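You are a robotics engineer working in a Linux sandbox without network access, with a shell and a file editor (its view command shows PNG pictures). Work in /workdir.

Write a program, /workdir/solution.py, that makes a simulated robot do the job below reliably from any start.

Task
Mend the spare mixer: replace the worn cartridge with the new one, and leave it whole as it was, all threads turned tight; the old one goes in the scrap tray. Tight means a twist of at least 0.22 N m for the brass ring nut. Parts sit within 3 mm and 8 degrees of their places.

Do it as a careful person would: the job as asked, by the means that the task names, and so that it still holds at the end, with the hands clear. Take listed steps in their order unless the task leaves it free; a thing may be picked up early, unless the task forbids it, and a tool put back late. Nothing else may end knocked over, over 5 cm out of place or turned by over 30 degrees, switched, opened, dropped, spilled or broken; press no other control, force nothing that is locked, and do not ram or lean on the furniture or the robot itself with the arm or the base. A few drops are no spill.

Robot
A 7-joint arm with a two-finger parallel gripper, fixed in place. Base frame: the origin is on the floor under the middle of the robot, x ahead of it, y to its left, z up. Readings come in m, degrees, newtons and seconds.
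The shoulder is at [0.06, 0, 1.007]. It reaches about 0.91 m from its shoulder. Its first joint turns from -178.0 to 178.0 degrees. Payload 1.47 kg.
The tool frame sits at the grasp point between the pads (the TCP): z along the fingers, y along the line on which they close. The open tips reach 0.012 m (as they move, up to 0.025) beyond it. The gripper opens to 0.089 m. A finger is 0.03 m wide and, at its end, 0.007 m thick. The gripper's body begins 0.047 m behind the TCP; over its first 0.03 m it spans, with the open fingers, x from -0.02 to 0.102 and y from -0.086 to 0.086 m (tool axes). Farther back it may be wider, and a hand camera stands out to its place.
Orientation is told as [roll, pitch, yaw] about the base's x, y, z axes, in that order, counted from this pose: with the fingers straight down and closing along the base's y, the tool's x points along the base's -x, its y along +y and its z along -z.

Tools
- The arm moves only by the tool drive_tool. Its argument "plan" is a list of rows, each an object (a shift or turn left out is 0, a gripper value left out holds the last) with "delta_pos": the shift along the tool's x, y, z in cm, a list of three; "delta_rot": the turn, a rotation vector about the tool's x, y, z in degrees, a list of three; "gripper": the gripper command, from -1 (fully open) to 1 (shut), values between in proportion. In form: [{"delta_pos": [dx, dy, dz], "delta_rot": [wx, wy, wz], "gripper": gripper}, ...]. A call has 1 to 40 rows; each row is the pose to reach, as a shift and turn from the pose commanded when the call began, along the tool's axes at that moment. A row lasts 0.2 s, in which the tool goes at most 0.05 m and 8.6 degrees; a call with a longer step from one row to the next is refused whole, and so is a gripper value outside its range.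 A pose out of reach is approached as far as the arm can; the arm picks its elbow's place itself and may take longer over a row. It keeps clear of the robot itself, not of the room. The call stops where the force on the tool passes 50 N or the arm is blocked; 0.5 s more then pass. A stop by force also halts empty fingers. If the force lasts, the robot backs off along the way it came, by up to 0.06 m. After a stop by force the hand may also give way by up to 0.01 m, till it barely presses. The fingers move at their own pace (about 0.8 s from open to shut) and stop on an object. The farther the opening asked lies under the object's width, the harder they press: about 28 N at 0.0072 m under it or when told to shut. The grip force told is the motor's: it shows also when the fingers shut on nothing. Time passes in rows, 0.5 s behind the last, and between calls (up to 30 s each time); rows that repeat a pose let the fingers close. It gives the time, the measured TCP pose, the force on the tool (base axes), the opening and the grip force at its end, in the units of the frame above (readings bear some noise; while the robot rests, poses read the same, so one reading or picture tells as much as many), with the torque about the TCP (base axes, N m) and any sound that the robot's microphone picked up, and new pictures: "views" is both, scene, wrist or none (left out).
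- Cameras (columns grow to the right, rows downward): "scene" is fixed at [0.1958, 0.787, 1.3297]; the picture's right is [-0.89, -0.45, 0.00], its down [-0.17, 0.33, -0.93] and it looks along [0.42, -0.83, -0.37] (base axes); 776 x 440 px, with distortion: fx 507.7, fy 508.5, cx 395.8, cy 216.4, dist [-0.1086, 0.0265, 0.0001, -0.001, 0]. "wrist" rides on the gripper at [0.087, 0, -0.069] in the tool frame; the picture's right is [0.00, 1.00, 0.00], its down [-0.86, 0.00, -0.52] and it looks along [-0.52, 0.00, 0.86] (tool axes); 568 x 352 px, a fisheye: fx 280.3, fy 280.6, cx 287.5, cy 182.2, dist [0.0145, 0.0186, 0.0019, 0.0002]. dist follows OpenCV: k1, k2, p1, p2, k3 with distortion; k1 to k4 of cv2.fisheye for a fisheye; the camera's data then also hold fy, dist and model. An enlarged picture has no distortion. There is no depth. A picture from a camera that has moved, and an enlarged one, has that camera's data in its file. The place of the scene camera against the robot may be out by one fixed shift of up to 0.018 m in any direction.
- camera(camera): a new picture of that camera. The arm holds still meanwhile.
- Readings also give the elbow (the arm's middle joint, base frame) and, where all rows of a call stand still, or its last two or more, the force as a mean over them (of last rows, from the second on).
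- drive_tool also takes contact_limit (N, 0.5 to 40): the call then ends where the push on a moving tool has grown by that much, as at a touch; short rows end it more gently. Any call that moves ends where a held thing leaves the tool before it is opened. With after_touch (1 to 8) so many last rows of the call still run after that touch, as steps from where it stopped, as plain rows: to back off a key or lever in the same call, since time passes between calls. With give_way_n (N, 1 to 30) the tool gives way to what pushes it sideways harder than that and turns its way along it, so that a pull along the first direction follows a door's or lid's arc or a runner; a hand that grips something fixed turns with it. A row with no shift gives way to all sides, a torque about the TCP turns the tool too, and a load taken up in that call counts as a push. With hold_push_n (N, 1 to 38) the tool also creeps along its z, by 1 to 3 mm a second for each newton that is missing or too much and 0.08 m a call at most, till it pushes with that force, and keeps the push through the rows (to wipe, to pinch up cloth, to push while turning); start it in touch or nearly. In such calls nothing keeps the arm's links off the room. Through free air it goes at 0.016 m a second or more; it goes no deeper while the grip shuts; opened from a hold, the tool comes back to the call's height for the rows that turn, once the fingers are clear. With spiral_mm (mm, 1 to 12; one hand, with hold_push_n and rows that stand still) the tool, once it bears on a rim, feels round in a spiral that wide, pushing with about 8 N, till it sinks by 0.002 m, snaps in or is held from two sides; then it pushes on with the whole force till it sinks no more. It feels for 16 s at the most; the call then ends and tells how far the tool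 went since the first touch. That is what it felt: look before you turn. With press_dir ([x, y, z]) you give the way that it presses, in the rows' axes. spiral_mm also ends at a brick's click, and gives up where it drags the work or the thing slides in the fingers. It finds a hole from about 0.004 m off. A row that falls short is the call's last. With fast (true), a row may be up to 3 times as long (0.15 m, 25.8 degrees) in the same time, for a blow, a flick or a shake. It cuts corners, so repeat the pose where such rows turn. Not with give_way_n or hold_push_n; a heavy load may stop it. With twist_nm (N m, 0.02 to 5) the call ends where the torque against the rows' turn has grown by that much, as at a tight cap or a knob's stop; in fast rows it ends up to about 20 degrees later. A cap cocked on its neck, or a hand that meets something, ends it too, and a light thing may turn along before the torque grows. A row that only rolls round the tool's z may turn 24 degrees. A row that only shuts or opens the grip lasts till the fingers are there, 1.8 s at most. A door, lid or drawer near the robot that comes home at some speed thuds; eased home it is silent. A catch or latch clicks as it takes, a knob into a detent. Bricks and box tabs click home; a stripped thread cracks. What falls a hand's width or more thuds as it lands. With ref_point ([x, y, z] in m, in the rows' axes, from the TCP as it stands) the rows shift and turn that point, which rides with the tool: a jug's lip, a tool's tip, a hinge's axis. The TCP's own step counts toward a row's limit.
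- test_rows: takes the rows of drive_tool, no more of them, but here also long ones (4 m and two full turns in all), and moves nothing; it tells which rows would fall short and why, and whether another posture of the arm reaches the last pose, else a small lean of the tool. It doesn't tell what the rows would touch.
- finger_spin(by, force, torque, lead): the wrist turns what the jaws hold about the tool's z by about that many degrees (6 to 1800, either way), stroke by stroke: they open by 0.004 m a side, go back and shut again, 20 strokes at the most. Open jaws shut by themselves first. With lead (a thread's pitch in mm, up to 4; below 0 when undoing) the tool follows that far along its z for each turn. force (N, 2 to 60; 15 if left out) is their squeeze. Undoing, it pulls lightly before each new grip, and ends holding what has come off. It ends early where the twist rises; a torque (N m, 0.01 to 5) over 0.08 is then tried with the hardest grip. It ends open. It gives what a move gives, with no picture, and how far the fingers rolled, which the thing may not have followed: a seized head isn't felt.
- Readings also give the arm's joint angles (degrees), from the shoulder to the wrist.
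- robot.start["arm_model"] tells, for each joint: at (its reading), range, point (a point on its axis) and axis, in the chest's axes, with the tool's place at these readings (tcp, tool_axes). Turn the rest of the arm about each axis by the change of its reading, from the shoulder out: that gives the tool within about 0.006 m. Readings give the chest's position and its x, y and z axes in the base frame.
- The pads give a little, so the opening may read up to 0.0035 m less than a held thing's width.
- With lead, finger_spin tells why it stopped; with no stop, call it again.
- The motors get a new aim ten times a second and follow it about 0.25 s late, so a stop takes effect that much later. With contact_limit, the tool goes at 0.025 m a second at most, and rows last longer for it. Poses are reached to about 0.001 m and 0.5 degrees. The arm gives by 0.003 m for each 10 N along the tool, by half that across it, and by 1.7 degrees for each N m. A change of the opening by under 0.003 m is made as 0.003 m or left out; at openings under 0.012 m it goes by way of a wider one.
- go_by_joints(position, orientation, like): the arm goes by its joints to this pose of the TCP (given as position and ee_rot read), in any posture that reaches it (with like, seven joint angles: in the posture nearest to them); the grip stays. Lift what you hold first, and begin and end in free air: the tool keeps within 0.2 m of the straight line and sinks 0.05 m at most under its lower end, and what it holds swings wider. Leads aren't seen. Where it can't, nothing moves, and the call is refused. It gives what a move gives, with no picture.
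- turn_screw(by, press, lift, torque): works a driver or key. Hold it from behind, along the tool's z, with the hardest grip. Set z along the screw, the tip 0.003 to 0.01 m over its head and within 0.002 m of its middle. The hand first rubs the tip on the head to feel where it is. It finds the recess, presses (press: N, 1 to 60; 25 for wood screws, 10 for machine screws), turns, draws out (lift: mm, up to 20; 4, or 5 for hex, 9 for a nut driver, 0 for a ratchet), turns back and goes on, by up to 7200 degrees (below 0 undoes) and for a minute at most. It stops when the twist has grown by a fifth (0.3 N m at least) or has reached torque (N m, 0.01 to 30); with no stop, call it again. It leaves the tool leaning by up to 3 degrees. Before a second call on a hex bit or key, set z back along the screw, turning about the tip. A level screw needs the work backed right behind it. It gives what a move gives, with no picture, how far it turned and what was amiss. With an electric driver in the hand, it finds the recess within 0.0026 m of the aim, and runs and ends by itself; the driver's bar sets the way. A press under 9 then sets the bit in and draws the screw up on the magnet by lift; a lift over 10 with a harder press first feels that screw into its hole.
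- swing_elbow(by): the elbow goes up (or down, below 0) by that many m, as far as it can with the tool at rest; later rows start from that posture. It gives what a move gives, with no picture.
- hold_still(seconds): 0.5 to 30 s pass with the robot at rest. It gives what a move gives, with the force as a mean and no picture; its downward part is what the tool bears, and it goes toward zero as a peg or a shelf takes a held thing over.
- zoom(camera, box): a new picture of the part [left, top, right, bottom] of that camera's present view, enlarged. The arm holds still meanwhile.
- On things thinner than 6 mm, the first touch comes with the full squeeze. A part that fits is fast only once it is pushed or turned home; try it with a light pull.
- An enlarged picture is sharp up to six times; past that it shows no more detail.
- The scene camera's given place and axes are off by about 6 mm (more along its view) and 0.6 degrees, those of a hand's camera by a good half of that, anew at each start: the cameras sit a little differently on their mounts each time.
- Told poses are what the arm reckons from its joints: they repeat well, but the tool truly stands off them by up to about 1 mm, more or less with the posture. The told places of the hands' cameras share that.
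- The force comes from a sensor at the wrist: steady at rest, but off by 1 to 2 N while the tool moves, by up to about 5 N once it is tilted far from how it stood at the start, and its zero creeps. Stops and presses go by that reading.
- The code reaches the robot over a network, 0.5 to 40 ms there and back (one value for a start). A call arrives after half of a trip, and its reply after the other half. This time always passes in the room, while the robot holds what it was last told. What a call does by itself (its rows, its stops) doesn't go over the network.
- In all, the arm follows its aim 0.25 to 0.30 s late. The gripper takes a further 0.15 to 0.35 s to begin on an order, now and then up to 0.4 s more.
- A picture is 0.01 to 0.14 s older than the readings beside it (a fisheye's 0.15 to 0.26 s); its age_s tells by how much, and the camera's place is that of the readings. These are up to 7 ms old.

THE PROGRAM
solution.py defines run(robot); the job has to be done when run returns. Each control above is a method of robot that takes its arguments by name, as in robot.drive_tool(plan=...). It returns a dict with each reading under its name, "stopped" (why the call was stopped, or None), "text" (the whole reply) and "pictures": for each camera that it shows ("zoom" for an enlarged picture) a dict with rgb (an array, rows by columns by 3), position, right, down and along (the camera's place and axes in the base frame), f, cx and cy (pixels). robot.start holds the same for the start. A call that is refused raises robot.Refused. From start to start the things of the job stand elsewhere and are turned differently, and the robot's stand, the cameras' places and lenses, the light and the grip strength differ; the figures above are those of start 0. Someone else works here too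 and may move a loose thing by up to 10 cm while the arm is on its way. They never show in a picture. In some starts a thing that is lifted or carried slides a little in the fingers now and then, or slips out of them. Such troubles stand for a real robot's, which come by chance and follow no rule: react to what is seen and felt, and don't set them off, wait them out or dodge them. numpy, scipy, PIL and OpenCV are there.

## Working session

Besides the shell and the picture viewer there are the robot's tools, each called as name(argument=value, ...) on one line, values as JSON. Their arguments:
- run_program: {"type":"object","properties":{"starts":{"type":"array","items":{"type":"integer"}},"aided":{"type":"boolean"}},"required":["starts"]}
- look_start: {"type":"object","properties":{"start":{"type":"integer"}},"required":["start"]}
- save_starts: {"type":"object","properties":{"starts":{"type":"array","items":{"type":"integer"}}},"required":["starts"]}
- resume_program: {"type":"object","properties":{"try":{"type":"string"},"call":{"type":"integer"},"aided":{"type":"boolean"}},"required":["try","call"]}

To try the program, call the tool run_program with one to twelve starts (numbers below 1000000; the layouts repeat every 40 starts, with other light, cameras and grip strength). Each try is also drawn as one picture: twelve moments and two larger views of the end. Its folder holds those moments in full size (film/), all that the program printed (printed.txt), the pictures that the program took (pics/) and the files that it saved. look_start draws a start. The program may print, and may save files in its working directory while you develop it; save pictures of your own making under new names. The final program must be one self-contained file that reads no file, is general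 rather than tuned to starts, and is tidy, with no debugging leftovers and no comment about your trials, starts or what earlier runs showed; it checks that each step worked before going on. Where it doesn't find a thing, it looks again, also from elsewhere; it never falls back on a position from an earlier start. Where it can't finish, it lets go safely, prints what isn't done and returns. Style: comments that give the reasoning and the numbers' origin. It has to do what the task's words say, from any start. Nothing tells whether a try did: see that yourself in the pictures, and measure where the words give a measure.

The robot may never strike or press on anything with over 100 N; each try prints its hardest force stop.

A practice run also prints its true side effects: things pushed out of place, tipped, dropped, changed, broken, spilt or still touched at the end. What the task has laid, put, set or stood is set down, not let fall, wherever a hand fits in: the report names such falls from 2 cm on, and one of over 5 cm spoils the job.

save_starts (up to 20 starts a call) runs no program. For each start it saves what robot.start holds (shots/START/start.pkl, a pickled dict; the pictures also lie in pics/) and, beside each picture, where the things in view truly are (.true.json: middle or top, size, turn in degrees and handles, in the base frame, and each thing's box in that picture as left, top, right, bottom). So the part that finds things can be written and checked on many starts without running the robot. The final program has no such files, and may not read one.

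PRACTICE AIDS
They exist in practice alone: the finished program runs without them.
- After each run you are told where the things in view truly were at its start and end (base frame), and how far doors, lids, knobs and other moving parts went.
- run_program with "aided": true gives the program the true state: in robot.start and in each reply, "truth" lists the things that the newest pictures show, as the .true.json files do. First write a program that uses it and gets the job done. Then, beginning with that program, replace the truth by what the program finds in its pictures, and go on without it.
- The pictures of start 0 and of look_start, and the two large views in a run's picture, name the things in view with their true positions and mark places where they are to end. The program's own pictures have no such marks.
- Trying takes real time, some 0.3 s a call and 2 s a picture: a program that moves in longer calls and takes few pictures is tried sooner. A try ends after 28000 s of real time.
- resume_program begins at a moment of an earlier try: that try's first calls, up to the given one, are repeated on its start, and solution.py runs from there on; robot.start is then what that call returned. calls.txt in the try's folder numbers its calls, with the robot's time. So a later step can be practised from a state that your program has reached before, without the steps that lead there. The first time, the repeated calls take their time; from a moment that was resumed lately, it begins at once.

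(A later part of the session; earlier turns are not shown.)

```bash
cd /workdir; cat dev/40_job.py
```

```text
# ---------------------------------------------------------------- The job


PITCH = 1.5 * MM  # of the ring nut's thread
STROKE = 250  # degrees; the last joint stays 50 degrees off both its ends
THREAD = 1200  # degrees; the nut's thread is three turns long, and a third of a turn more makes sure
STANDING = Pose(np.zeros(3))


class Job:
    """Does one step at a time, always that which the state of the scene calls for."""

    def __init__(self, robot):
        self.arm, self.scene = Arm(robot), Scene()
        self.look = Looker(self.arm, self.scene)
        self.rest = STANDING  # how the held part is to be set down
        self.scrapped = self.checked = False
        self.unscrewed = 0  # degrees

    @property
    def part(self):
        """The part that the fingers hold, or held last."""
        return self.look.load[0]

    @property
    def grip(self):
        """The hand in that part's frame."""
        return self.look.load[1].inverse()

    def close_on(self, part, pose, grip, width, exact=False, gap=GAP, way_in=0.0):
        """Brings the fingers round the part, along their length and feeling their way, and shuts them.
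        On the mixer it has to be `exact`, or the fingers would drag the mixer aside as they shut."""
        arm, hand = self.arm, pose @ grip
        back = -hand.R[:, 2]
        way = max(finger_reach(width) - grip.into(part.shape.bulk)[:, 2].min(), way_in)
        self.look.travel(within_reach(hand.shifted(back * (way + 0.01))), width + gap)
        arm.move(hand.shifted(back * (way + 0.002)))
        if arm.feel(-back * (way - 0.002), limit=5, step=0.005):
            raise Trouble("the fingers met something on their way round the " + part.name)
        if exact:
            arm.settle(hand)
        else:
            arm.move(hand, step=0.002)
        arm.shut_on(width)
        say(arm, "grip " + part.name)  #dbg
        held = arm.pose.inverse() @ pose
        held.p[1] = grip.inverse().p[1]  # the fingers centre it
        self.look.load, self.rest = (part, held), STANDING

    def lift(self, onward=UP * 0.018):
        """Draws the gripped part straight up, and then onward. A push fit lets go within 6 mm, and the arm gives
        by as much under its 20 N. No part weighs 2 N, so a pull of 10 N after that means that it is stuck."""
        arm, scene, part = self.arm, self.scene, self.part
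        part.pose, part.home = None, False
        scene.stack = [other for other in scene.stack if other is not part]
        for _ in range(2):
            arm.rise(0.006, step=0.002)
        say(arm, "lifted")  #dbg
        if arm.reading["force"][2] < -10:
            arm.rise(-0.012)
            self.let_go()
            raise Trouble("the %s does not come away" % part.name)
        arm.move(within_reach(arm.aim.shifted(onward)), step=0.01)

    def let_go(self):
        """Opens the fingers and draws them back along their length, until they are clear of the part."""
        arm, part = self.arm, self.part
        part.last_place = (arm.pose @ self.look.load[1]).out(part.middle)
        way = finger_reach(arm.held_width) - self.look.load[1].out(part.shape.bulk)[:, 2].min() + 0.015
        arm.open(arm.held_width + GAP)
        arm.move(within_reach(arm.aim.shifted(-arm.aim.R[:, 2] * way)), step=0.015)

    def set_down(self, pose, lowest=CROSSING):
        """Lowers the held part until it bears, at about `pose`, and lets go. It feels its way from 35 mm up,
        as the part may have slid down in the fingers."""
        arm, part, hand = self.arm, self.part, pose @ self.grip
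        self.look.travel(within_reach(hand.shifted(UP * 0.04)), lowest=lowest)
        arm.move(hand.shifted(UP * 0.035))
        if not arm.feel(-UP * 0.045):
            raise Trouble("nothing bears the " + part.name)
        say(arm, "set down %s, off by %.1f" % (part.name, (arm.pose.p - hand.p)[2] / MM))  #dbg
        self.let_go()
        part.pose = pose if pose.tilt < 5 else None

    def park(self):
        pose = self.scene.parking(self.part, self.grip, self.arm.held_width, self.rest)
        if not pose:
            raise Trouble("there is no free place for the " + self.part.name)
        self.set_down(pose)

    def shift(self, part):
        """Takes a part to a free place, low over the counter, and turns it as far towards upright as the hand can:
        a quarter turn at most, so that one on its head needs two goes. Tells whether there was a way."""
        scene, pose = self.scene, part.pose
        for _, grip, width, way_in, rest in scene.ways_to_shift(part, pose)[:12]:
            place = scene.parking(part, grip, width, rest)
            if place:
                log("shift", part.name, np.round(grip.out([0, 0, finger_reach(width) - 0.01]) / MM), round(_, 3), "w", round(width / MM), "hand", ps(pose @ grip), "in", way_in, "to tilt", round(rest.tilt), "hand tilt", round((rest @ grip).tilt))  #dbg
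                try:
                    self.close_on(part, pose, grip, width, gap=TIGHT_GAP, way_in=way_in)
                finally:  # Gripped or only bumped, it is no longer where it was seen.
                    part.pose, part.last_place = None, pose.out(part.middle)
                self.rest = rest
                self.lift(-(pose @ grip).R[:, 2] * way_in)
                self.set_down(place, lowest=0.07)
                return True
        return False

    def nudge(self, part):
        """Pushes a part out of a corner, slowly, so that a round one does not roll off, and with less than the
        10 N at which the mixer would slide. Tells whether there was a way."""
        arm, way = self.arm, self.scene.way_to_push(part)
        if way:
            hand, length, push = way
            log("nudge", part.name, ps(hand), length, np.round(push / MM))  #dbg
            outside = hand.shifted(-hand.R[:, 2] * length)
            self.look.travel(outside, 0.0)
            if not arm.feel(hand.p - outside.p, limit=4):
                arm.feel(push, limit=5, step=0.002)
                say(arm, "nudged")  #dbg
                arm.move(hand, step=0.01)
            arm.move(outside, step=0.015)
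        return bool(way)

    def set_free(self, part):
        """Shifts a part that lies, leans or stands badly. If it cannot be got at, the parts next to it make room,
        or else it is pushed."""
        scene, middle = self.scene, part.pose.out(part.middle)
        if self.shift(part):
            return
        if part is scene.worn and scene.in_tray(middle):
            self.scrapped = True
            return
        own = cKDTree(part.pose.out(part.shape.bulk))
        gaps = {other: own.query(other.pose.out(other.shape.bulk))[0].min() for other in scene.parts
                if other.pose and other is not part and not (other is scene.worn and self.scrapped)}
        neighbours = [other for other in sorted(gaps, key=gaps.get) if gaps[other] < 0.04]  # a finger's room
        try:
            if not (any(self.shift(other) for other in neighbours) or self.nudge(part)):
                raise Trouble("the fingers cannot get at the " + part.name)
        finally:
            part.pose, part.last_place = None, middle

    def fetch(self, part):
        """Picks up a part that stands on the counter. Tells whether it did; else it has made room for that."""
        self.look.see_standing(part)
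        grip = self.scene.usual_grip(part, part.pose)
        if grip:
            self.close_on(part, part.pose, grip, part.width)
            self.lift()
        else:
            self.set_free(part)
        return bool(grip)

    def take_off(self, part):
        """Takes the top part off the mixer; the worn cartridge goes into the tray, any other onto the counter."""
        scene = self.scene
        if part is scene.nut:
            self.unscrew()
        else:
            grip = scene.usual_grip(part, scene.seat(part))
            if not grip:
                raise Trouble("the mixer is out of reach")
            up = UP * (scene.mixer_top + 0.04 - part.seat - grip.p[2])
            self.look.go_over_mixer(lambda: (scene.seat(part) @ grip).shifted(up), FULL_OPEN)
            self.close_on(part, scene.seat(part), grip, part.width, exact=True)
        self.lift()
        if part is scene.worn:
            self.into_tray()
        else:
            self.park()

    def into_tray(self):
        """Stands the held cartridge in the middle of the tray, turned as suits the hand best."""
        scene = self.scene
        self.look.find_tray()
        known, boxes = scene.bulk([TRAY]), hand_boxes(scene.worn.width, scene.worn.width + GAP)
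        poses = [upright(scene.tray.out(UP * 0.004), turn) for turn in ANY_TURN]
        hands = {pose: pose @ self.grip for pose in poses}
        self.set_down(max(poses, key=lambda pose: reaches(hands[pose]) + scene.merit(hands[pose], boxes, known)))
        self.scrapped = True

    def scrap(self):
        if self.fetch(self.scene.worn):
            self.into_tray()

    def hand_for_seat(self, height):
        """The hand that holds its part upright, `height` over the counter on the mixer's axis."""
        return self.scene.mixer @ Pose(UP * height) @ self.grip

    def over_seat(self):
        """How far the held part is over its seat."""
        return (self.arm.pose @ self.look.load[1]).p[2] - self.scene.level - self.part.seat

    def put_on(self, part):
        """Lowers the part onto the mixer. One that lands on a rim is lifted, measured and aimed anew; only
        after that does the hand feel round for the way in, since this can drag the loose mixer along."""
        arm, scene, look = self.arm, self.scene, self.look
        if not self.fetch(part):
            return
        entry, clearly_in = scene.mixer_top, part.proud + 3 * MM
        # A part that slides down in the fingers after the look seems to stay high; the later tries allow for that.
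        for limit, feeling in ((clearly_in, {}), (part.play, {}),
                               (part.play, {"spiral_mm": 2}), (part.play, {"spiral_mm": 3})):
            look.go_over_mixer(lambda: self.hand_for_seat(entry + 0.022))  # clear of the mixer even if it has slid
            look.see_held()
            arm.settle(self.hand_for_seat(entry + 0.004))
            arm.feel(-UP * (entry + 0.008 - part.seat), step=0.003)
            say(arm, "lowered to %.1f" % (self.over_seat() / MM))  #dbg
            if self.over_seat() > clearly_in:
                arm.push(6, rows=10, **feeling)  # enough to slip off a chamfer, too little to move the mixer
                say(arm, "pushed to %.1f" % (self.over_seat() / MM))  #dbg
            if self.over_seat() < limit:
                self.let_go()
                scene.stack.append(part)
                return
            arm.rise(entry + 0.022 - part.seat - self.over_seat(), step=0.01)
        raise Trouble("the %s does not go into its place" % part.name)

    def nut_grip(self, wrist):
        """The grip on the nut with the last joint at that angle."""
        seat = self.scene.seat(self.scene.nut)
        point = seat.out(self.scene.nut.grip(0).p)
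        return seat.inverse() @ hand_pose(point, bearing(point) + 180 + wrist)

    def grip_nut(self, wrist):
        scene, nut = self.scene, self.scene.nut
        up = UP * (scene.mixer_top + 0.01 - nut.seat)
        self.look.go_over_mixer(lambda: (scene.seat(nut) @ self.nut_grip(wrist)).shifted(up), nut.width + GAP)
        self.close_on(nut, scene.mixer @ Pose(UP * nut.foot), self.nut_grip(wrist), nut.width, exact=True)

    def regrip_nut(self, by):
        """Lets go of the nut, turns the hand and takes it again."""
        self.arm.open(self.scene.nut.width + GAP)
        self.arm.roll(by)
        self.arm.shut_on(self.scene.nut.width)

    def unscrew(self):
        """Turns the nut out by the length of its thread; from then on a light pull tells whether it is free. One
        that has fallen back is caught by the thread's start and would turn the mixer along, so it is eased off."""
        arm = self.arm
        self.grip_nut(-STROKE / 2)
        for _ in range(10):
            if self.unscrewed < THREAD:
                done, _ = arm.roll(STROKE, PITCH)
            else:
                done, _ = arm.roll(90, PITCH, step=3, twist_nm=0.12)
            self.unscrewed += done
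            say(arm, "stroke %.0f" % done)  #dbg
            if self.unscrewed >= THREAD:
                start = arm.aim
                if not arm.feel(UP * 0.008, limit=8, step=0.002):
                    return
                say(arm, "pull")  #dbg
                arm.move(start)
            self.regrip_nut(-done)
        raise Trouble("the ring nut does not come free")

    def tighten(self):
        """Runs the nut down until the twist rises, then turns on by 3 degrees at a time, each worth 0.15 N m at most.
        A single reading is off by up to 0.15 N m, so means count: it turns on to 0.39 N m, and takes 0.3 as proof of
        the 0.22 asked. Much more, and the fingers would slip or the mixer turn on the counter."""
        arm, rises = self.arm, 0
        self.grip_nut(STROKE / 2)
        self.unscrewed = 0
        for _ in range(10):
            done, stopped = arm.roll(-STROKE, PITCH, step=12, twist_nm=0.15)
            say(arm, "stroke %.0f" % done)  #dbg
            self.regrip_nut(-done)
            if stopped:
                twists = []
                while len(twists) < 3 or (len(twists) < 14 and np.mean(twists[-3:]) < 0.39):
                    arm.roll(-3, step=1)
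                    twists.append(arm.reading["torque"][2])
                log("twists", twists)  #dbg
                if np.mean(twists[-4:]) > 0.3:
                    self.let_go()
                    return
                rises += 1
                if rises == 3:
                    break
                self.regrip_nut(3 * len(twists))
        raise Trouble("the ring nut does not get tight")

    def drive_home(self, part):
        """Tightens the nut, or presses any other part down, and measures how it sits then. Dome and lever snap on at
        15 to 22 N, more than a grip on their smooth sides passes on, so the finger tips press on their tops.
        A part that ends over 2 mm off its seat (3 mm are allowed) is taken off for a new try."""
        arm, scene = self.arm, self.scene
        # With these openings the tips meet the flat of each part's top.
        opening = {scene.new: 0.0, scene.nut: 0.03, scene.dome: 0.026, scene.lever: 0.012}[part]
        forces = {scene.new: (8, 15), scene.nut: (), scene.dome: (26, 36), scene.lever: (26, 36)}[part]
        if part is scene.nut:
            self.tighten()
        else:
            self.look.go_over_mixer(lambda: self.look.touching(part, opening).shifted(UP * 0.025), FULL_OPEN)
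        high = self.look.touch(part, opening)
        to_snap = part in (scene.dome, scene.lever)  # Unsnapped, they stand only 1 mm high: too little to go by.
        for force in forces:
            if to_snap or high > 0.6 * MM:
                arm.push(force)
                say(arm, "press from %.1f" % (high / MM))  #dbg
                high, to_snap = self.look.touch(part, opening, start=0.004), False
        log("home", part.name, round(high / MM, 1))  #dbg
        arm.rise(0.02)
        part.home = abs(high) < 2 * MM
        if not part.home:
            self.take_off(part)
            raise Trouble("the %s does not sit right" % part.name)

    def check(self):
        """A last look: the mixer is whole, and the worn cartridge is in the tray."""
        scene, look = self.scene, self.look
        look.go_over_mixer(lambda: look.hover(scene.mixer.out(UP * scene.mixer_top), 0), FULL_OPEN)
        look.find_tray()
        scene.worn.pose, scene.worn.last_place = None, scene.tray.p
        self.scrapped = False
        look.find_missing(scene.worn)
        self.scrapped = self.checked = scene.in_tray(scene.worn.pose.out(scene.worn.middle))

    def next_step(self):
        """What is to be done next, in words, and the call that does it; None when all is done."""
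        scene = self.scene
        if scene.bare is None:
            return "finding the things", self.look.survey
        if self.arm.held_width:
            return "setting down the " + self.part.name, self.park
        for part in scene.parts:  # All loose parts have to be at known places, and stand on the counter.
            if part not in scene.stack and not (part is scene.worn and self.scrapped):
                if not part.pose:
                    return "finding the " + part.name, lambda: self.look.find_missing(part)
                if part.pose.tilt > 4 or part.pose.p[2] > scene.level + 0.006 or scene.in_tray(part.pose.p):
                    return "standing up the " + part.name, lambda: self.set_free(part)
        top = scene.stack[-1] if scene.stack else None
        if scene.worn in scene.stack:
            return "taking off the " + top.name, lambda: self.take_off(top)
        if not self.scrapped:
            return "scrapping the worn cartridge", self.scrap
        if top and not top.home:
            return "fastening the " + top.name, lambda: self.drive_home(top)
        for part in (scene.new, scene.nut, scene.dome, scene.lever):
            if part not in scene.stack:
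                return "putting on the " + part.name, lambda: self.put_on(part)
        return None if self.checked else ("checking the work", self.check)

    def get_clear(self, trouble):
        """After a failed step: lets go of what still sits on the mixer, and backs out with empty fingers."""
        arm, stack = self.arm, self.scene.stack
        arm.aim = arm.pose
        if isinstance(trouble, Dropped):
            self.part.last_place = arm.pose.p
        if arm.held_width and self.part in stack:
            self.let_go()
        elif not arm.held_width:
            arm.open(min(FULL_OPEN, max(arm.opening, self.part.width if self.look.load else 0) + GAP))
            arm.move(within_reach(arm.aim.shifted(-arm.aim.R[:, 2] * 0.04)), step=0.015)
        if self.scene.retries == 2 and self.scrapped and stack and not stack[-1].home:
            stack[-1].last_place = self.scene.mixer.p  # It may not be there at all: it is to be looked for.
            stack.pop()

    def work(self):
        """Returns None when the job is done, else the step that it got stuck at. With nothing amiss it takes
        14 steps; the limits leave room for several drops, each of which may take a part up a few times."""
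        tried = []
        for _ in range(70):
            step = self.next_step()
            self.scene.retries = tried.count(step and step[0])
            if not step or self.scene.retries > 7:
                break
            tried.append(step[0])
            try:
                log("STEP", step[0], self.arm.reading["clock"])  #dbg
                if self.arm.wound_up and not self.arm.held_width:
                    log("wound up", self.arm.reading["joint angles"])  #dbg
                    self.look.stand_back(bearing(self.arm.pose.p))
                step[1]()
            except (Trouble, self.arm.robot.Refused) as trouble:
                say(self.arm, "TROUBLE %s" % trouble)  #dbg
                print("%s: %s" % (step[0], trouble))
                try:
                    self.get_clear(trouble)
                except Trouble:
                    self.arm.aim = self.arm.pose
        return step and step[0]

    def undone(self):
        """What is missing from the job, in words."""
        scene = self.scene
        missing = [] if self.scrapped else ["the worn cartridge is not in the scrap tray"]
        missing += ["the %s is not fast on the mixer" % part.name
                    for part in (scene.new, scene.nut, scene.dome, scene.lever)
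                    if not (part in scene.stack and part.home)]
        return "; ".join(missing) or "the work is not checked"

    def withdraw(self):
        """Lowers what the fingers may still hold until it bears, lets go, and takes the hand clear."""
        try:
            if self.arm.held_width:
                self.arm.feel(-UP * 0.35, step=0.01)
                self.let_go()
            self.look.stand_back(bearing(self.arm.pose.p))
        except (Trouble, self.arm.robot.Refused) as trouble:
            print("taking the hand clear: %s" % trouble)


def run(robot):
    job = Job(robot)
    try:
        stuck = job.work()
    finally:
        job.withdraw()
    print("Not done, stuck at %s: %s." % (stuck, job.undone()) if stuck else "Done.")
```

```bash
cd /workdir; cat dev/36_look.py
```

```text
# ---------------------------------------------------------------- Looking


CROSSING = 0.22  # The TCP's least height over the counter on its ways: the tips pass 15 mm over the mixer.
# The share of a thing's edges that must show. Faint creases never do, so it is 0.5 to 0.8 where the thing is;
# by chance other things give up to 0.3.
SEEN = 0.35
OPEN_HAND = hand_boxes(0, FULL_OPEN)


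class Looker:
    """Takes the camera round and keeps the scene up to date."""

    def __init__(self, arm, scene):
        self.arm, self.scene, self.eye = arm, scene, Eye(arm)
        self.bearings = []  # of the overviews from which the counter was mapped
        self.load = None  # (part, its pose in the hand)

    def in_hand(self):
        """What the fingers hold, as something that hides other things."""
        return [(self.load[0].shape, self.arm.pose @ self.load[1])] if self.arm.held_width else []

    def travel(self, goal, opening=None, lowest=CROSSING):
        """Up, across and down, unless the goal is right here. It goes as high as it takes to pass the counter by
        20 mm and all things by 8 mm, with what it holds."""
        arm, scene = self.arm, self.scene
        arm.aim = start = arm.pose
        corners = []
        if np.linalg.norm((goal.p - start.p)[:2]) > 0.02 or np.linalg.norm(turn_of(goal.R @ start.R.T)) > 25:
            known = scene.bulk()
            boxes = hand_boxes(0, max(arm.opening, opening or 0),
                               self.load[1].out(self.load[0].shape.bulk) if arm.held_width else None)
            for height in scene.level + np.arange(lowest, 0.35, 0.03):
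                ends = [within_reach(Pose(at_height(end.p, max(end.p[2], height)), end.R)) for end in (start, goal)]
                way = arm.line(*ends, 0.04)
                if (min(hand.out(corners_of(boxes))[:, 2].min() for hand in way) > scene.level + 0.02
                        and all(scene.room(hand, boxes, known) > 0.008 for hand in way)):
                    break
            corners = [end for end, own in zip(ends, (start, goal)) if end.p[2] > own.p[2] + 0.003]
            if abs(height - scene.level - CROSSING) > 0.001: log("  crossing", round(height - scene.level, 2))  #dbg
        arm.move(*corners, goal, opening=opening)

    def hover(self, point, wrist):
        """The open hand with its tips 28 mm over a point, or as much higher as it takes to be clear."""
        known = self.scene.bulk()
        for up in np.arange(0.04, 0.28, 0.03):
            hand = within_reach(hand_pose(point + UP * up, bearing(point) + 180 + wrist))
            if self.scene.room(hand, OPEN_HAND, known) > 0.012:
                break
        return hand

    def lookouts(self, point):
        """Hand poses over a point: the nearest and roomiest, then in turn those that show it most differently."""
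        known = self.scene.bulk()
        hands = {wrist: self.hover(point, wrist) for wrist in range(-120, 121, 30)}
        merits = {wrist: self.scene.merit(hand, OPEN_HAND, known) - 0.3 * hand.p[2] for wrist, hand in hands.items()}
        chosen = []
        for _ in range(4):
            chosen.append(max(merits, key=lambda w: merits[w] + 0.0003 * min([abs(w - c) for c in chosen], default=0)))
            del merits[chosen[-1]]
        return [hands[wrist] for wrist in chosen]

    def stand_back(self, towards):
        """Takes the hand high over the counter's front, over anything that stands there. Leaning out by
        30 degrees, its camera looks straight down."""
        if self.scene.level and self.arm.pose.p[2] < self.scene.level + 0.29:
            self.arm.rise(self.scene.level + 0.3 - self.arm.pose.p[2])
        place = at_height(SHOULDER + unit(towards) * 0.44, 1.2)
        self.arm.swing(hand_pose(place, towards + 180, leaned_out(place, 30)))

    def overview(self, bearings):
        views = []
        for towards in bearings:
            self.stand_back(towards)
            views.append(self.eye.wide())
        return views

    def spot_mixer(self, views):
        """The board is a yellow-brown patch; the mixer stands 25 mm off its middle, towards either end.
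        Any place gives a share of about 0.1 by chance, and a few edges at a picture's rim can give much more, so
        each view adds what it has over 0.1, as far as it shows the place. The mixer adds 0.2 to 0.3 in each view."""
        scene, options = self.scene, []
        for board in patches(views, scene.level + 0.028, (0, 3, -3), (0.168, 0.119)):
            for yaw in (board.yaw, board.yaw + 180):
                poses = [upright(at_height(board.p, scene.level) - 0.025 * unit(yaw), yaw + by) for by in (-5, 0, 5)]
                options.append((sum((score - 0.1) * view.shows(poses[1].out(BODY.bulk)).mean() for view in views
                                    for score, _ in search([view], scene.whole, poses, (18, 18, 0))[:1]), poses[1]))
        score, pose = max(options, key=lambda option: option[0], default=(0, None))
        log("spot mixer", round(score, 2), ps(pose), np.round(sorted(o[0] for o in options), 2))  #dbg
        return pose if score > 0.28 else None

    def spot_cartridges(self, views):
        """The new cartridge is blue."""
        return [at_height(blue.p, self.scene.level)
                for blue in patches(views, self.scene.level + 0.025, (-0.7, 0, 0.7), (0.035, 0.035))]

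    def spot_trays(self, views):
        """The tray is a red square."""
        return [red.shifted(-UP * 0.02)
                for red in patches(views, self.scene.level + 0.02, (0.9, -0.9, 0), (0.08, 0.08))]

    def survey(self):
        """Finds the counter, the mixer, the new cartridge and the tray, and maps the free room. Three overviews
        span the counter ahead, each overlapping the next by half; four more go farther round if need be."""
        scene, views, self.bearings = self.scene, [], []
        for bearings in ([32, 8, -18], [-42, -5, 20, 55]):
            bearings = [towards + (0, -12, 12)[scene.retries % 3] for towards in bearings]  # a new try, new views
            views += self.overview(bearings)
            self.bearings += bearings
            scene.level = counter_height(views)
            scene.mixer = self.spot_mixer(views)
            if scene.mixer:
                break
        else:
            raise Trouble("the mixer is not to be seen")
        views += self.calibrate()
        scene.new.pose, scene.tray = Pose(self.spot_cartridges(views)[0]), self.spot_trays(views)[0]
        scene.chart(views)
        log("survey", ps(scene.new.pose), ps(scene.tray)); showmap(scene, views)  #dbg

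    def round_mixer(self, height):
        """Takes the hand to four sides of the mixer's top in turn."""
        for wrist in (-120, -40, 40, 120):
            self.travel(self.hover(self.scene.mixer.out(UP * height), wrist), FULL_OPEN)
            yield self.eye.wide()

    def calibrate(self):
        """The camera sits some millimetres off its told place, which the cartridge's seat does not allow for.
        Seen from four sides, the mixer seems to go round with the hand by just that error. Only the error along
        the fingers does not show so: a touch on the lever gives it."""
        scene, eye = self.scene, self.eye
        wide, close, seeming = [], [], []
        for view in self.round_mixer(scene.mixer_top):
            poses = [scene.mixer @ upright(np.zeros(3), by) for by in (-8, -4, 0, 4, 8)]
            pose, score = match([view], scene.whole, poses, (30, 30, 0), (5, 5, 8, 0, 0, 4))
            log("  seems", ps(pose), round(score, 2))  #dbg
            if score < SEEN / 2:  # before calibration, fewer edges fit at once
                raise Trouble("the mixer is not where it was seen")
            wide.append(view)
            seeming.append(pose)
            close.append(eye.close(pose.out(UP * 0.16), 0.05))
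        terms = np.concatenate([np.hstack([np.eye(3), -view.hand.R[:, :2]]) for view in wide])
        solved = np.linalg.lstsq(terms, np.concatenate([pose.p for pose in seeming]), rcond=None)[0]
        eye.mount = eye.mount.shifted([*solved[3:], 0])
        pose = upright(solved[:3], heading(sum(pose.R[:, 0] for pose in seeming)))
        pose, score = fit(wide + close, scene.whole, pose, (3, 3, 5, 0, 0, 2), 2 * MM,
                          mount_slack=(3, 3, 0, 0.5, 0.5, 0.5))
        log("calibrated", ps(pose), round(score, 2), ps(eye.told_mount.inverse() @ eye.mount))  #dbg
        if score < SEEN:
            eye.mount = eye.told_mount
            raise Trouble("the views of the mixer do not agree")
        scene.mixer = pose
        error = self.touch(scene.lever, 12 * MM)
        eye.mount = eye.mount.shifted([0, 0, -error])
        scene.mixer, score = fit(wide + close, scene.whole, pose.shifted(UP * error), (1, 1, 0, 0, 0, 1), 0.5 * MM,
                                 mount_slack=(1, 1, 1, 0.3, 0.3, 0.3))
        scene.level, eye.doubt = scene.mixer.p[2], MM
        log("touched", round(error / MM, 1), ps(scene.mixer), round(score, 2), np.round((eye.mount.p - eye.told_mount.p) / MM, 2), np.round(turn_of(eye.mount.R @ eye.told_mount.R.T), 2))  #dbg
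        show(close[:1], scene.whole, scene.mixer, "calib")  #dbg
        return wide

    def touching(self, part, opening):
        """The hand whose finger tips just touch the top of a part that sits on the mixer."""
        mixer = self.scene.mixer
        point = mixer.out(UP * (part.seat + part.top + finger_reach(opening)))
        return min((hand_pose(point, mixer.yaw + by) for by in (0, 180)), key=wrist_strain)

    def touch(self, part, opening, start=0.012):
        """Feels down onto a part on the mixer, and tells how far it stands over its seat."""
        arm, hand = self.arm, self.touching(part, opening)
        self.travel(within_reach(hand.shifted(UP * (start + 0.004))), opening)
        arm.settle(within_reach(hand.shifted(UP * start)))
        if not arm.feel(-UP * (start + 0.012), step=0.002):
            raise Trouble("the fingers did not find the %s on the mixer" % part.name)
        return arm.pose.p[2] - hand.p[2]

    def see_mixer(self):
        """Fits the mixer anew from where the hand is, for it stands loose. Tells whether it is still there."""
        scene, eye = self.scene, self.eye
        views = [eye.close(scene.mixer.out(UP * (scene.mixer_top - 0.025)), 0.05), eye.wide(rested=True)]
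        pose, score = fit(views, scene.whole, scene.mixer, (2, 2, 0, 0, 0, 2), others=self.in_hand())
        if score < 0.56:  # The round parts fit at any turn, and give up to 0.5 without the board.
            poses = [pose @ upright(np.zeros(3), by) for by in range(-88, 89, 4)]
            pose, score = max((pose, score), match(views, scene.whole, poses, (8, 8, 0), (2, 2, 0, 0, 0, 2),
                                                   others=self.in_hand(), tries=2), key=lambda found: found[1])
        log("see mixer", ps(pose), round(score, 2)); show(views[:1], scene.whole, pose, "mixer", self.in_hand())  #dbg
        if score > SEEN:
            scene.mixer = pose
        return score > SEEN

    def find_mixer(self):
        """For a mixer that has been moved: looks from higher up, then from two sides."""
        scene = self.scene
        pose = self.spot_mixer(self.overview([bearing(scene.mixer.p) + by for by in (-18, 0, 18)]))
        if pose:
            scene.mixer, views = pose, []
            for wrist in (-60, 60):
                self.travel(self.hover(pose.out(UP * 0.21), wrist))
                views.append(self.eye.wide())
            poses = [pose @ upright(np.zeros(3), by) for by in range(-9, 10, 3)]
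            pose, score = match(views, scene.whole, poses, (25, 25, 0), (4, 4, 0, 0, 0, 3), others=self.in_hand())
            log("find mixer", ps(pose), round(score, 2))  #dbg
            if score > SEEN:
                scene.mixer = pose
                return
        raise Trouble("the mixer is not to be seen")

    def go_over_mixer(self, hand_at, opening=None):
        """Brings the hand to `hand_at()`, a pose over the mixer as it then stands."""
        self.travel(within_reach(hand_at()), opening)
        if not self.see_mixer():
            self.find_mixer()
            self.travel(within_reach(hand_at()), opening)
            if not self.see_mixer():
                raise Trouble("the mixer does not look as it should")

    def rib_side(self, views, pose):
        """The stem is square; only the rib tells which way a cartridge faces. Returns its pose, if that is clear.
        Edges of the rib that fall together with those of the plain body prove nothing."""
        options = []
        for by in (0, 90, 180, 270):
            option = fit(views, [(CARTRIDGE, 0)], pose @ upright(np.zeros(3), by), (0, 0, 0, 0, 0, 4))[0]
            support = []
            for view in views:
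                points, tangents = visible_edges(view, [(CARTRIDGE, 0)], option)
                pixels, normals = image_edges(view, option.out(points), tangents @ option.R.T)
                rib, pixel = points[:, 1] < -15.5 * MM, view.pixel_size(pose.p)  # the body's radius is 15 mm
                rib &= cKDTree(pixels[points[:, 1] > -14.5 * MM]).query(pixels)[0] * pixel > 1.2 * MM
                if rib.any():
                    support += list(np.clip(view.support(pixels[rib], normals[rib], 0.3 * MM / pixel), -1, 1))
            options.append((sum(support) / (len(support) + 20), option))
        options.sort(key=lambda option: -option[0])
        log("  rib", [round(float(o[0]), 2) for o in options], ps(options[0][1]))  #dbg
        return options[0][1] if options[0][0] > max(SEEN, options[1][0] + 0.2) else None

    def see_standing(self, part):
        """Looks whether the part still stands within 20 mm of its pose, from as many sides as it takes."""
        near = upright(at_height(part.pose.p, self.scene.level), part.pose.yaw)
        views, others = [], self.scene.solids([part])
        turns = (0,) if part.round else range(0, 360, 5) if part.shape is LEVER else range(0, 90, 10)
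        poses = [near @ upright(np.zeros(3), by) for by in turns]
        for hand in self.lookouts(near.out(UP * part.top)):
            self.travel(hand, FULL_OPEN)
            views.append(self.eye.close(near.out(UP * part.top / 2), 0.05))
            pose, score = match(views, part.thing, poses, (20, 20, 0), (3, 3, 0, 0, 0, 0 if part.round else 5),
                                others=others, tries=4)
            log("see", part.name, ps(pose), round(score, 2)); pose and show(views[-1:], part.thing, pose, "part", others)  #dbg
            if score > SEEN:
                part.pose = self.rib_side(views, pose) if part is self.scene.new else pose
                if part.pose:
                    return
            elif len(views) > 1:
                break
        part.pose, part.last_place = None, near.p
        raise Trouble("the %s does not stand where it did" % part.name)

    def look_at(self, point):
        """Two enlarged pictures of what is round a point, taken from well over it."""
        views = []
        for hand in self.lookouts(point + UP * 0.07)[:2]:
            self.travel(hand, FULL_OPEN)
            views.append(self.eye.close(point + UP * 0.02, 0.075))
        return views

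    def recognise(self, part, views, point, askew):
        """Tries the part in the ways it can lie flat at that point, or else askew on something there.
        Returns the best pose that does not run through other things, and its share of edges."""
        if part.shape is LEVER:  # A lie is (tilt, towards), as for up_in_part.
            lies = [(0, 0), (180, 0), (90, 0)] + [(90, towards) for towards in ON_ITS_SIDE[:2]]
            if askew:
                lies += [(tilt, towards) for tilt in (20, 40, 60, 140, 160) for towards in (0, 180)]
                lies += [(tilt, towards) for tilt in (25, 90, 155) for towards in (-70, 70)] + [(90, -130), (90, 130)]
        else:
            lies = [(tilt, 0) for tilt in ((0, 20, 40, 65, 90, 115, 140, 160, 180) if askew else (0, 90, 180))]
        best, others = (None, 0.0), self.scene.solids([part])
        for tilt, towards in lies:
            rest = part.resting(up_in_part(tilt, towards))
            if askew:
                rest = rest.shifted(UP * 0.015 - rest.out(UP * part.top / 2))
            yaws = (0,) if part.round and tilt % 180 == 0 else range(0, 360, 9 if part.shape is LEVER else 15)
            pose, score = match(views, part.thing, [upright(point, yaw) @ rest for yaw in yaws],
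                                (20, 20, 20) if askew else (30, 30, 0), (4, 4, 4 if askew else 2, 8, 8, 8), tries=8)
            if score > best[1]:
                # The other cartridge has the same edges.
                twin = any(shape is part.shape and np.linalg.norm(place.p - pose.p) < 0.015 for shape, place in others)
                if not twin and self.scene.overlap(part, pose) < 0.25:
                    best = pose, score
        log("recognise", part.name, np.round(point / MM), askew, ps(best[0]), round(best[1], 2)); best[0] and show(views, part.thing, best[0], "lost")  #dbg
        return best

    def on_its_seat(self, part):
        """Whether a part that was lost over the mixer has fallen straight onto it. The mixer's own rings lend it
        edges there, so more are asked for."""
        scene = self.scene
        views = self.look_at(scene.seat(part).out(UP * part.top))
        _, score = match(views, part.thing, [scene.seat(part).shifted(UP * part.play / 2)],
                         (3, 3, part.play / 2 / MM), (1, 1, 2, 0, 0, 0), others=scene.solids([part]))
        log("on seat", part.name, _ and ps(scene.seat(part).inverse() @ _), round(score, 2)); _ and show(views, part.thing, _, "seat")  #dbg
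        return score > SEEN + 0.2

    def hiding_places(self, part):
        """Where a missing part may be, as (point, whether it would lie askew): where it was last, where the
        counter is no longer bare, on the mixer's board and in the tray."""
        scene = self.scene
        if scene.off_axis(part.last_place) < 0.06:
            yield scene.mixer.out(UP * ((part.seat + scene.mixer_top + part.top) / 2 - 0.01)), True
        yield scene.floor_under(part.last_place), False
        views = self.overview(self.bearings)
        views += self.round_mixer(scene.mixer_top + 0.04)
        now = bare_counter(views, scene.level, scene.mixer.out([0.025, 0, 0]))
        changed = scene.bare & ~now & (scene.inland > 0.005)
        changed[changed] = cKDTree(scene.bulk()[:, :2]).query(CELLS[changed])[0] > 0.012
        far = np.linalg.norm(CELLS - part.last_place[:2], axis=-1)
        weight = blur(cv2.morphologyEx(changed.astype(np.uint8), cv2.MORPH_OPEN, disc(6 * MM)), 15 * MM)
        likely = (weight > 0.15) * weight / (far + 0.3)  # the larger and the nearer, the likelier
        places = [at_height(CELLS[cell], scene.level) for cell in peaks(likely, 0.06, 5)]
        log("changed", [np.round(p / MM)[:2].tolist() for p in places]); showmap(scene, views, changed)  #dbg
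        if part is scene.new:
            places += self.spot_cartridges(views)
        # `recognise` reaches 30 mm each way, so six places cover the board.
        places += [scene.mixer.out([x, y, 0.028]) for x in (-0.035, 0.025, 0.085) for y in (-0.035, 0.035)]
        for place in places + [scene.tray.out(UP * 0.004)]:
            if np.linalg.norm(place - SHOULDER) < 0.87:  # the arm reaches 0.91 m
                yield place, False

    def find_missing(self, part):
        """Goes through the hiding places; what lies flat nowhere may lie askew. A find must stand a second look."""
        def finds():
            looked = []
            for point, askew in self.hiding_places(part):
                views = self.look_at(point)
                yield self.recognise(part, views, point, askew)
                looked += [] if askew else [(views, point)]
            for views, point in looked:
                yield self.recognise(part, views, point, True)

        if self.scene.off_axis(part.last_place) < 0.025 and self.on_its_seat(part):
            self.scene.stack.append(part)
            return
        for pose, score in finds():
            if score > SEEN:
                views, others = self.look_at(pose.out(part.middle) - UP * 0.02), self.scene.solids([part])
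                tilts = [pose.swung(pose.out(UP * part.top / 2), 8 * axis)
                         for axis in (np.zeros(3), *np.eye(3), *-np.eye(3))]
                pose, score = max((fit(views, part.thing, near, (3, 3, 3, 5, 5, 5), others=others) for near in tilts),
                                  key=lambda found: found[1])
                if not part.round:  # Its round body fits at any turn about its axis.
                    spins = [pose @ upright(np.zeros(3), by) for by in range(0, 360, 4)]
                    pose, score = match(views, part.thing, spins, (3, 3, 3), (3, 3, 3, 5, 5, 5), others=others, tries=6)
                log("second look", ps(pose), round(score, 2)); show(views, part.thing, pose, "second")  #dbg
                if score > SEEN + 0.05:
                    part.pose = pose
                    return
        raise Trouble("the %s is not to be seen" % part.name)

    def see_tray(self, near):
        """Looks for the tray near a pose. Returns its pose, or None."""
        self.travel(self.lookouts(near.out(UP * 0.09))[0])
        views, thing = [self.eye.close(near.p, 0.08)], [(TRAY, 0.0)]
        poses = [near @ upright(np.zeros(3), by) for by in range(0, 90, 6)]
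        for score, pose in search(views, thing, poses, (25, 25, 0), others=self.in_hand())[:1]:
            log("see tray", ps(pose), round(score, 2)); show(views, thing, pose, "tray")  #dbg
            if score > SEEN + 0.1:  # the coarse search is more easily pleased than a fit
                return fit(views, thing, pose, (5, 5, 0, 0, 0, 5), others=self.in_hand())[0]
        return None

    def find_tray(self):
        """Looks where the tray was, and else at the red patches of new overviews."""
        scene = self.scene
        pose = self.see_tray(scene.tray)
        if not pose:
            for near in self.spot_trays(self.overview([bearing(scene.tray.p) + by for by in (-15, 15)])):
                pose = pose or self.see_tray(near)
        if not pose:
            raise Trouble("the scrap tray is not to be seen")
        scene.tray = pose

    def see_held(self):
        """Finds the part's pose in the hand anew. It may have slid and turned between the pads, but hardly across
        them. Every turn is fitted finely, since the mixer's rings behind it mislead the coarse search."""
        part, held = self.load
        view = self.eye.close((self.arm.pose @ held).out(UP * part.top / 2), 0.045)
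        hand, pose = view.hand, view.hand @ held
        poses = [pose.swung(hand.out([0, 0, 0.01]), hand.R[:, 1] * by) for by in range(-20, 21, 4)]
        pose, score = match([view], part.thing, poses, (14, 0, 14), (4, 0.7, 4, 0.7, 5, 0), hand.R, tries=len(poses))
        if score < SEEN:
            raise Trouble("the %s does not show in the fingers" % part.name)
        log("see held", part.name, np.round(((hand.inverse() @ pose).p - held.p) / MM, 1), np.round(turn_of((hand.inverse() @ pose).R @ held.R.T), 1), round(score, 2)); show([view], part.thing, pose, "held")  #dbg
        self.load = part, hand.inverse() @ pose
```

```bash
cd /workdir; cat dev/10_arm.py; cat tmp/lib.py; cat final.sh mk.sh
```

```text
"""Replaces the cartridge of the spare mixer.

The label on the mixer's board gives the way: lever and dome pull off, the ring nut unscrews. The worn cartridge
then goes into the scrap tray, the new one goes in with its rib in the slot of the neck, and nut, dome and lever
go back on and are made fast.

All places come from the wrist camera: colour tells roughly where a thing is, and a fit of its edges tells it
exactly. The job is a loop that always does the step which the state of the scene calls for. So a part that slips
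out of the fingers, or that someone moves, is looked for, stood up and used from where it then is.

Lengths are in m unless they are said to be in mm, angles in degrees, forces in N. Sizes of the hand and of the
mixer's parts are measured ones; limits and delays of the robot are those of its description.
"""
import itertools
import math

import cv2
import numpy as np
from scipy.spatial import cKDTree
from scipy.spatial.transform import Rotation

MM = 0.001
UP = np.array([0.0, 0.0, 1.0])
FULL_OPEN = 0.089
SHOULDER = np.array([0.06, 0.0, 1.007])
FINGERS_DOWN = np.diag([-1.0, 1.0, -1.0])  # the tool's axes at roll, pitch and yaw 0


class Trouble(Exception):
    """A step did not work out."""


class Dropped(Trouble):
    """What the fingers held has left them."""


# ---------------------------------------------------------------- Geometry


def unit(degrees):
    """The level direction at that angle from x."""
    return np.array([math.cos(math.radians(degrees)), math.sin(math.radians(degrees)), 0.0])


def normed(v):
    return v / (np.linalg.norm(v) + 1e-12)


def heading(v):
    return math.degrees(math.atan2(v[1], v[0]))


def wrap(degrees, period=360.0):
    return (degrees + period / 2) % period - period / 2


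def turned(vector):
    """The matrix of a rotation vector."""
    return Rotation.from_rotvec(vector, degrees=True).as_matrix()


def turn_of(matrix):
    """The rotation vector of a matrix."""
    return Rotation.from_matrix(matrix).as_rotvec(degrees=True)


def at_height(p, z):
    return np.array([p[0], p[1], z])


class Pose:
    """A frame: its origin p and its axes, the columns of R."""

    def __init__(self, p, R=np.eye(3)):
        self.p, self.R = np.array(p, float), np.array(R, float)

    def __matmul__(self, other):
        return Pose(self.out(other.p), self.R @ other.R)

    def inverse(self):
        return Pose(-self.p @ self.R, self.R.T)

    def out(self, points):
        """From this frame into the one it is given in; `into` goes the other way."""
        return np.asarray(points) @ self.R.T + self.p

    def into(self, points):
        return (np.asarray(points) - self.p) @ self.R

    def shifted(self, by):
        return Pose(self.p + by, self.R)

    def swung(self, pivot, by):
        """Turned about a point by a rotation vector."""
        return Pose(pivot, turned(by)) @ self.shifted(-pivot)

    @property
    def yaw(self):
        return heading(self.R[:, 0])

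    @property
    def tilt(self):
        return math.degrees(math.acos(np.clip(self.R[2, 2], -1, 1)))


def upright(p, yaw=0.0):
    return Pose(p, turned(UP * yaw))


# ---------------------------------------------------------------- The arm


def hand_pose(p, yaw, lean=(0.0, 0.0, 0.0)):
    """Fingers down, turned by yaw (the camera is on the side opposite to yaw), then leaned."""
    return Pose(p, turned(lean) @ turned(UP * yaw) @ FINGERS_DOWN)


def yaw_and_lean(pose):
    """The reverse of hand_pose."""
    lean = normed(np.cross(-UP, pose.R[:, 2])) * (180 - pose.tilt)
    return heading((turned(-lean) @ pose.R @ FINGERS_DOWN)[:, 0]), lean


def finger_reach(opening):
    """How far the tips stand beyond the TCP. The fingers swing on an arc: 12 mm when open, up to 25 on the way."""
    return float(np.interp(opening, [0.0, 0.03, 0.053, 0.07, FULL_OPEN], [0.0242, 0.0245, 0.0223, 0.0185, 0.012]))


def bearing(p):
    """The direction in which a point lies from the robot."""
    return heading(np.asarray(p) - SHOULDER)


def wrist_angle(p, yaw):
    """How far the last joint stands from the middle of its range, which ends at 175 either way."""
    return wrap(yaw - bearing(p) + 180)


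def wrist_strain(hand):
    return abs(wrist_angle(hand.p, yaw_and_lean(hand)[0]))


def leaned_out(p, degrees):
    """The turn that swings the finger tips away from the robot."""
    return np.cross(-UP, unit(bearing(p))) * degrees


def stretch(hand):
    """From the shoulder to the wrist, which by the arm's model is 0.247 m behind the TCP and 0.076 m off its axis."""
    x, y, z = hand.into(SHOULDER)
    return math.hypot(math.hypot(x, y) - 0.076, z + 0.247)


def reaches(hand):
    """By the same model the straight arm spans 0.649 m; 3 mm are kept in hand."""
    return stretch(hand) < 0.646


def within_reach(hand):
    """The same place, with the hand leaned out as far as it takes to get there."""
    for degrees in range(0, 60, 2):
        leaned = Pose(hand.p, turned(leaned_out(hand.p, degrees)) @ hand.R)
        if reaches(leaned):
            return leaned
    raise Trouble("a place is out of reach")


class Arm:
    """Moves in base coordinates. The robot takes steps from its last aim, so that aim is kept here."""

    def __init__(self, robot):
        self.robot = robot
        self.reading = robot.start
        self.aim = self.pose
        self.held_width = None  # of what is between the fingers

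    @property
    def pose(self):
        turn = Rotation.from_euler("xyz", self.reading["ee_rot"], degrees=True).as_matrix()
        return Pose(self.reading["position"], turn @ FINGERS_DOWN)

    @property
    def opening(self):
        return self.reading["opening"]

    def note(self, reading):
        """Takes in a reply. A part is gone if the robot says so, or if the fingers have closed on past its width."""
        self.reading = reading
        if self.held_width and ("left the tool" in (reading["stopped"] or "") or self.opening < self.held_width / 2):
            self.held_width, self.aim = None, self.pose
            raise Dropped("it left the fingers")

    def drive(self, poses, opening=None, **options):
        """One call of drive_tool, a row for each pose. Returns why it was stopped, or None."""
        rows = []
        for pose in poses:
            step = self.aim.inverse() @ pose
            rows.append({"delta_pos": (step.p * 100).tolist(), "delta_rot": turn_of(step.R).tolist()})
        if opening is not None:
            rows[0]["gripper"] = float(np.clip(1 - 2 * opening / FULL_OPEN, -1, 1))
        self.note(self.robot.drive_tool(plan=rows, **options))
        self.aim = poses[-1]
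        return self.reading["stopped"]

    @staticmethod
    def line(start, goal, step):
        """Rows from start to goal, each within the 8.6 degrees that a row may turn. The hand turns the way round
        that keeps the last joint off its ends."""
        (yaw0, lean0), (yaw1, lean1) = yaw_and_lean(start), yaw_and_lean(goal)
        sweep = wrist_angle(goal.p, yaw1) - wrist_angle(start.p, yaw0) + wrap(bearing(goal.p) - bearing(start.p))
        count = max(1, math.ceil(np.linalg.norm(goal.p - start.p) / step),
                    math.ceil((abs(sweep) + np.linalg.norm(lean1 - lean0)) / 8))
        return [hand_pose(start.p + (goal.p - start.p) * s, yaw0 + sweep * s, lean0 + (lean1 - lean0) * s)
                for s in np.arange(1, count + 1) / count]

    def move(self, *goals, opening=None, step=0.04):
        """Straight lines through free air, 40 rows to a call; each corner is repeated, so that it is not cut.
        A row that falls short ends a call without a stop, so the place reached is checked, too: 12 mm is more than
        the arm gives under any load here."""
        poses = []
        for start, goal in zip((self.aim, *goals), goals):
            poses += self.line(start, goal, step) + [goal]
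        for first in range(0, len(poses), 40):
            stopped = self.drive(poses[first:first + 40], opening)
            if stopped and "left the tool" in stopped:  # What the tips only pressed on had counted as held.
                self.aim = self.pose
                return self.move(*goals, opening=opening, step=step)
            if stopped or np.linalg.norm(self.pose.p - self.aim.p) > 12 * MM:
                self.aim = self.pose
                log(self.reading["text"])  #dbg
                raise Trouble("the arm did not get through (%s)" % (stopped or "out of reach"))

    def swing(self, goal):
        """A free move that also puts the elbow up, clear of the counter. If no way is found, it goes straight."""
        angles = Rotation.from_matrix(goal.R @ FINGERS_DOWN).as_euler("xyz", degrees=True)
        like = [bearing(goal.p), 0, 0, 80, 0, 80, -wrist_angle(goal.p, yaw_and_lean(goal)[0])]
        try:
            self.note(self.robot.go_by_joints(position=goal.p.tolist(), orientation=angles.tolist(), like=like))
        except self.robot.Refused:
            log("swing refused")  #dbg
            self.move(goal)
        self.aim = self.pose
        if np.linalg.norm(self.aim.p - goal.p) > 12 * MM:
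            raise Trouble("the arm did not get through (%s)" % self.reading["stopped"])

    @property
    def wound_up(self):
        """The arm picks its elbow's place itself; has the first joint so drifted far round towards its end?"""
        return abs(self.reading["joint angles"][0] - bearing(self.pose.p)) > 65

    def settle(self, goal):
        """Goes to a pose within 0.3 mm, half the play of the cartridge in its seat. The joints stick by up to
        0.7 mm, but alike on a like approach: so it comes again the same way, aiming off by the miss."""
        run_up = 4 * MM * (unit(bearing(goal.p) + 90) + UP * 0.5)
        aim = goal
        self.move(aim.shifted(run_up))
        for gain in (1.0, 0.6, 0.6, 0.6, 0.6):
            self.drive([aim.shifted(run_up), aim.shifted(run_up), aim, aim])
            miss, askew = goal.p - self.pose.p, turn_of(goal.R @ self.pose.R.T)
            if np.linalg.norm(miss[:2]) < 0.3 * MM and abs(miss[2]) < MM and np.linalg.norm(askew) < 0.5:
                break
            aim = Pose(aim.p + miss * gain, turned(askew * gain) @ aim.R)
        log("  settle", np.round(miss * 1000, 1), np.round(askew, 1))  #dbg

    def feel(self, way, limit=3.0, step=0.004):
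        """Goes along `way`, or until it is held back by `limit`. Tells whether it was.
        3 N is just over the 2 N by which the force reads off while the tool moves."""
        start = self.aim
        count = min(40, math.ceil(np.linalg.norm(way) / step))
        stopped = self.drive([start.shifted(way * (i + 1) / count) for i in range(count)], contact_limit=limit)
        if stopped:
            self.aim = start.shifted(way * ((self.pose.p - start.p) @ way) / (way @ way))
        return bool(stopped)

    def push(self, force, rows=8, **options):
        """Presses straight down with that force."""
        self.drive([self.aim] * rows, hold_push_n=force, press_dir=(-UP @ self.aim.R).tolist(), **options)
        self.aim = self.pose

    def rest(self):
        """Waits out the arm's lag of 0.3 s and a picture's age of 0.26 s, so that picture and pose agree."""
        self.note(self.robot.hold_still(seconds=0.6))

    def rise(self, by, step=0.03):
        self.move(within_reach(self.aim.shifted(UP * by)), step=step)

    def open(self, opening):
        self.held_width = None
        self.drive([self.aim], opening)

    def shut_on(self, width):
        """Shuts the fingers and checks what they hold: the pads' give may take 3.5 mm off its width, and a
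        cartridge's rib may add 3 mm."""
        self.drive([self.aim], 0.0)
        if abs(self.opening - width) > 4.5 * MM:
            raise Trouble("the fingers shut to %.0f mm, not on %.0f mm" % (self.opening / MM, width / MM))
        self.held_width = width

    def roll(self, by, pitch=0.0, step=20.0, **options):
        """Turns about the vertical, anticlockwise from above, along a thread of that pitch; such rows may turn
        24 degrees. Returns how far it turned, and why it was stopped."""
        start = self.aim
        count = max(1, math.ceil(abs(by) / step))

        def along(angle):
            return Pose(start.p + UP * pitch * angle / 360, turned(UP * angle) @ start.R)

        stopped = self.drive([along(by * (i + 1) / count) for i in range(count)], **options)
        if stopped:
            by = by / 2 + wrap(self.pose.yaw - start.yaw - by / 2)
            self.aim = along(by)
        return by, stopped
import sys,glob,pickle,os; sys.path.insert(0,'/workdir'); sys.path.insert(0,'/workdir/tmp')
import solution as S
from solution import *
from tr import truth
import types
S.log=lambda *a: print(*a)
np.set_printoptions(precision=2,suppress=True,linewidth=200)
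def view(run,n,eye=None):
    d=pickle.load(open(glob.glob('/workdir/runs/%s'%run)[0]+'/v%03d.pkl'%n,'rb')); d['rgb']=cv2.imdecode(d['png'],1)
    eye=eye or types.SimpleNamespace(mount=Pose(*d['mount']),doubt=d['doubt'])
    return View(d,Pose(*d['hand']),d['opening'],eye)
def logline(run,key):
    return [l for l in open(glob.glob('/workdir/runs/%s'%run)[0]+'/log.txt') if key in l]
import re
def pose_in(line,k=0):
    m=re.findall(r'\[([-\d.]+), ([-\d.]+), ([-\d.]+)\] yaw ([-\d.]+)',line)[k]
    return upright(np.array(m[:3],float)/1000,float(m[3]))
def scene_of(run):
    sc=Scene(); sc.mixer=pose_in(logline(run,'touched')[0]); sc.level=sc.mixer.p[2]
    l=logline(run,'survey')[0]; sc.new.pose=pose_in(l,0); sc.tray=pose_in(l,1)
    vs=[view(run,n) for n in (1,2,3,4,6,8,10)]; sc.chart(vs); return sc,vs
def draw(view,thing,pose,others=()):
    im=np.clip(view.rgb[:,:,::-1],0,255).astype(np.uint8).copy()
    p,t=visible_edges(view,thing,pose,others)
    for a in view.project(pose.out(p)): cv2.circle(im,tuple(np.round(a*16).astype(int).tolist()),12,(0,255,0),-1,cv2.LINE_AA,4)
    return im
def mont(ims,cols,w=None,f='/workdir/tmp/g.jpg'):
    w=w or ims[0].shape[1]; h=int(ims[0].shape[0]*w/ims[0].shape[1]); ims=[cv2.resize(i,(w,h),interpolation=cv2.INTER_AREA) for i in ims]
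    while len(ims)%cols: ims.append(ims[0]*0)
    cv2.imwrite(f,np.vstack([np.hstack(ims[i:i+cols]) for i in range(0,len(ims),cols)]),[1,90])
def mapim(sc,vs):
    os.chdir('/workdir/tmp'); showmap(sc,vs); return cv2.imread('map_000.jpg')
#!/bin/bash
# final.sh : the modules without their debug lines -> solution.py
cd /workdir; cat dev/[1-4][0-9]_*.py | grep -v '#dbg$' > solution.py; python -m py_compile solution.py
awk 'length>120{print "long",NR,length}' solution.py | tr '\n' ';'; grep -nE '\b(log|say|show|showmap|keep|ps)\(' solution.py | grep -v 'np\.log\|math\.log'; wc -l solution.py
#!/bin/bash
# mk.sh [EXPERIMENT] : library + job + debug + experiment -> solution.py
cd /workdir; cat dev/[1-4][0-9]_*.py dev/dbg.py "$@" > solution.py; python -m pyflakes solution.py 2>/dev/null | head; python -m py_compile solution.py
```

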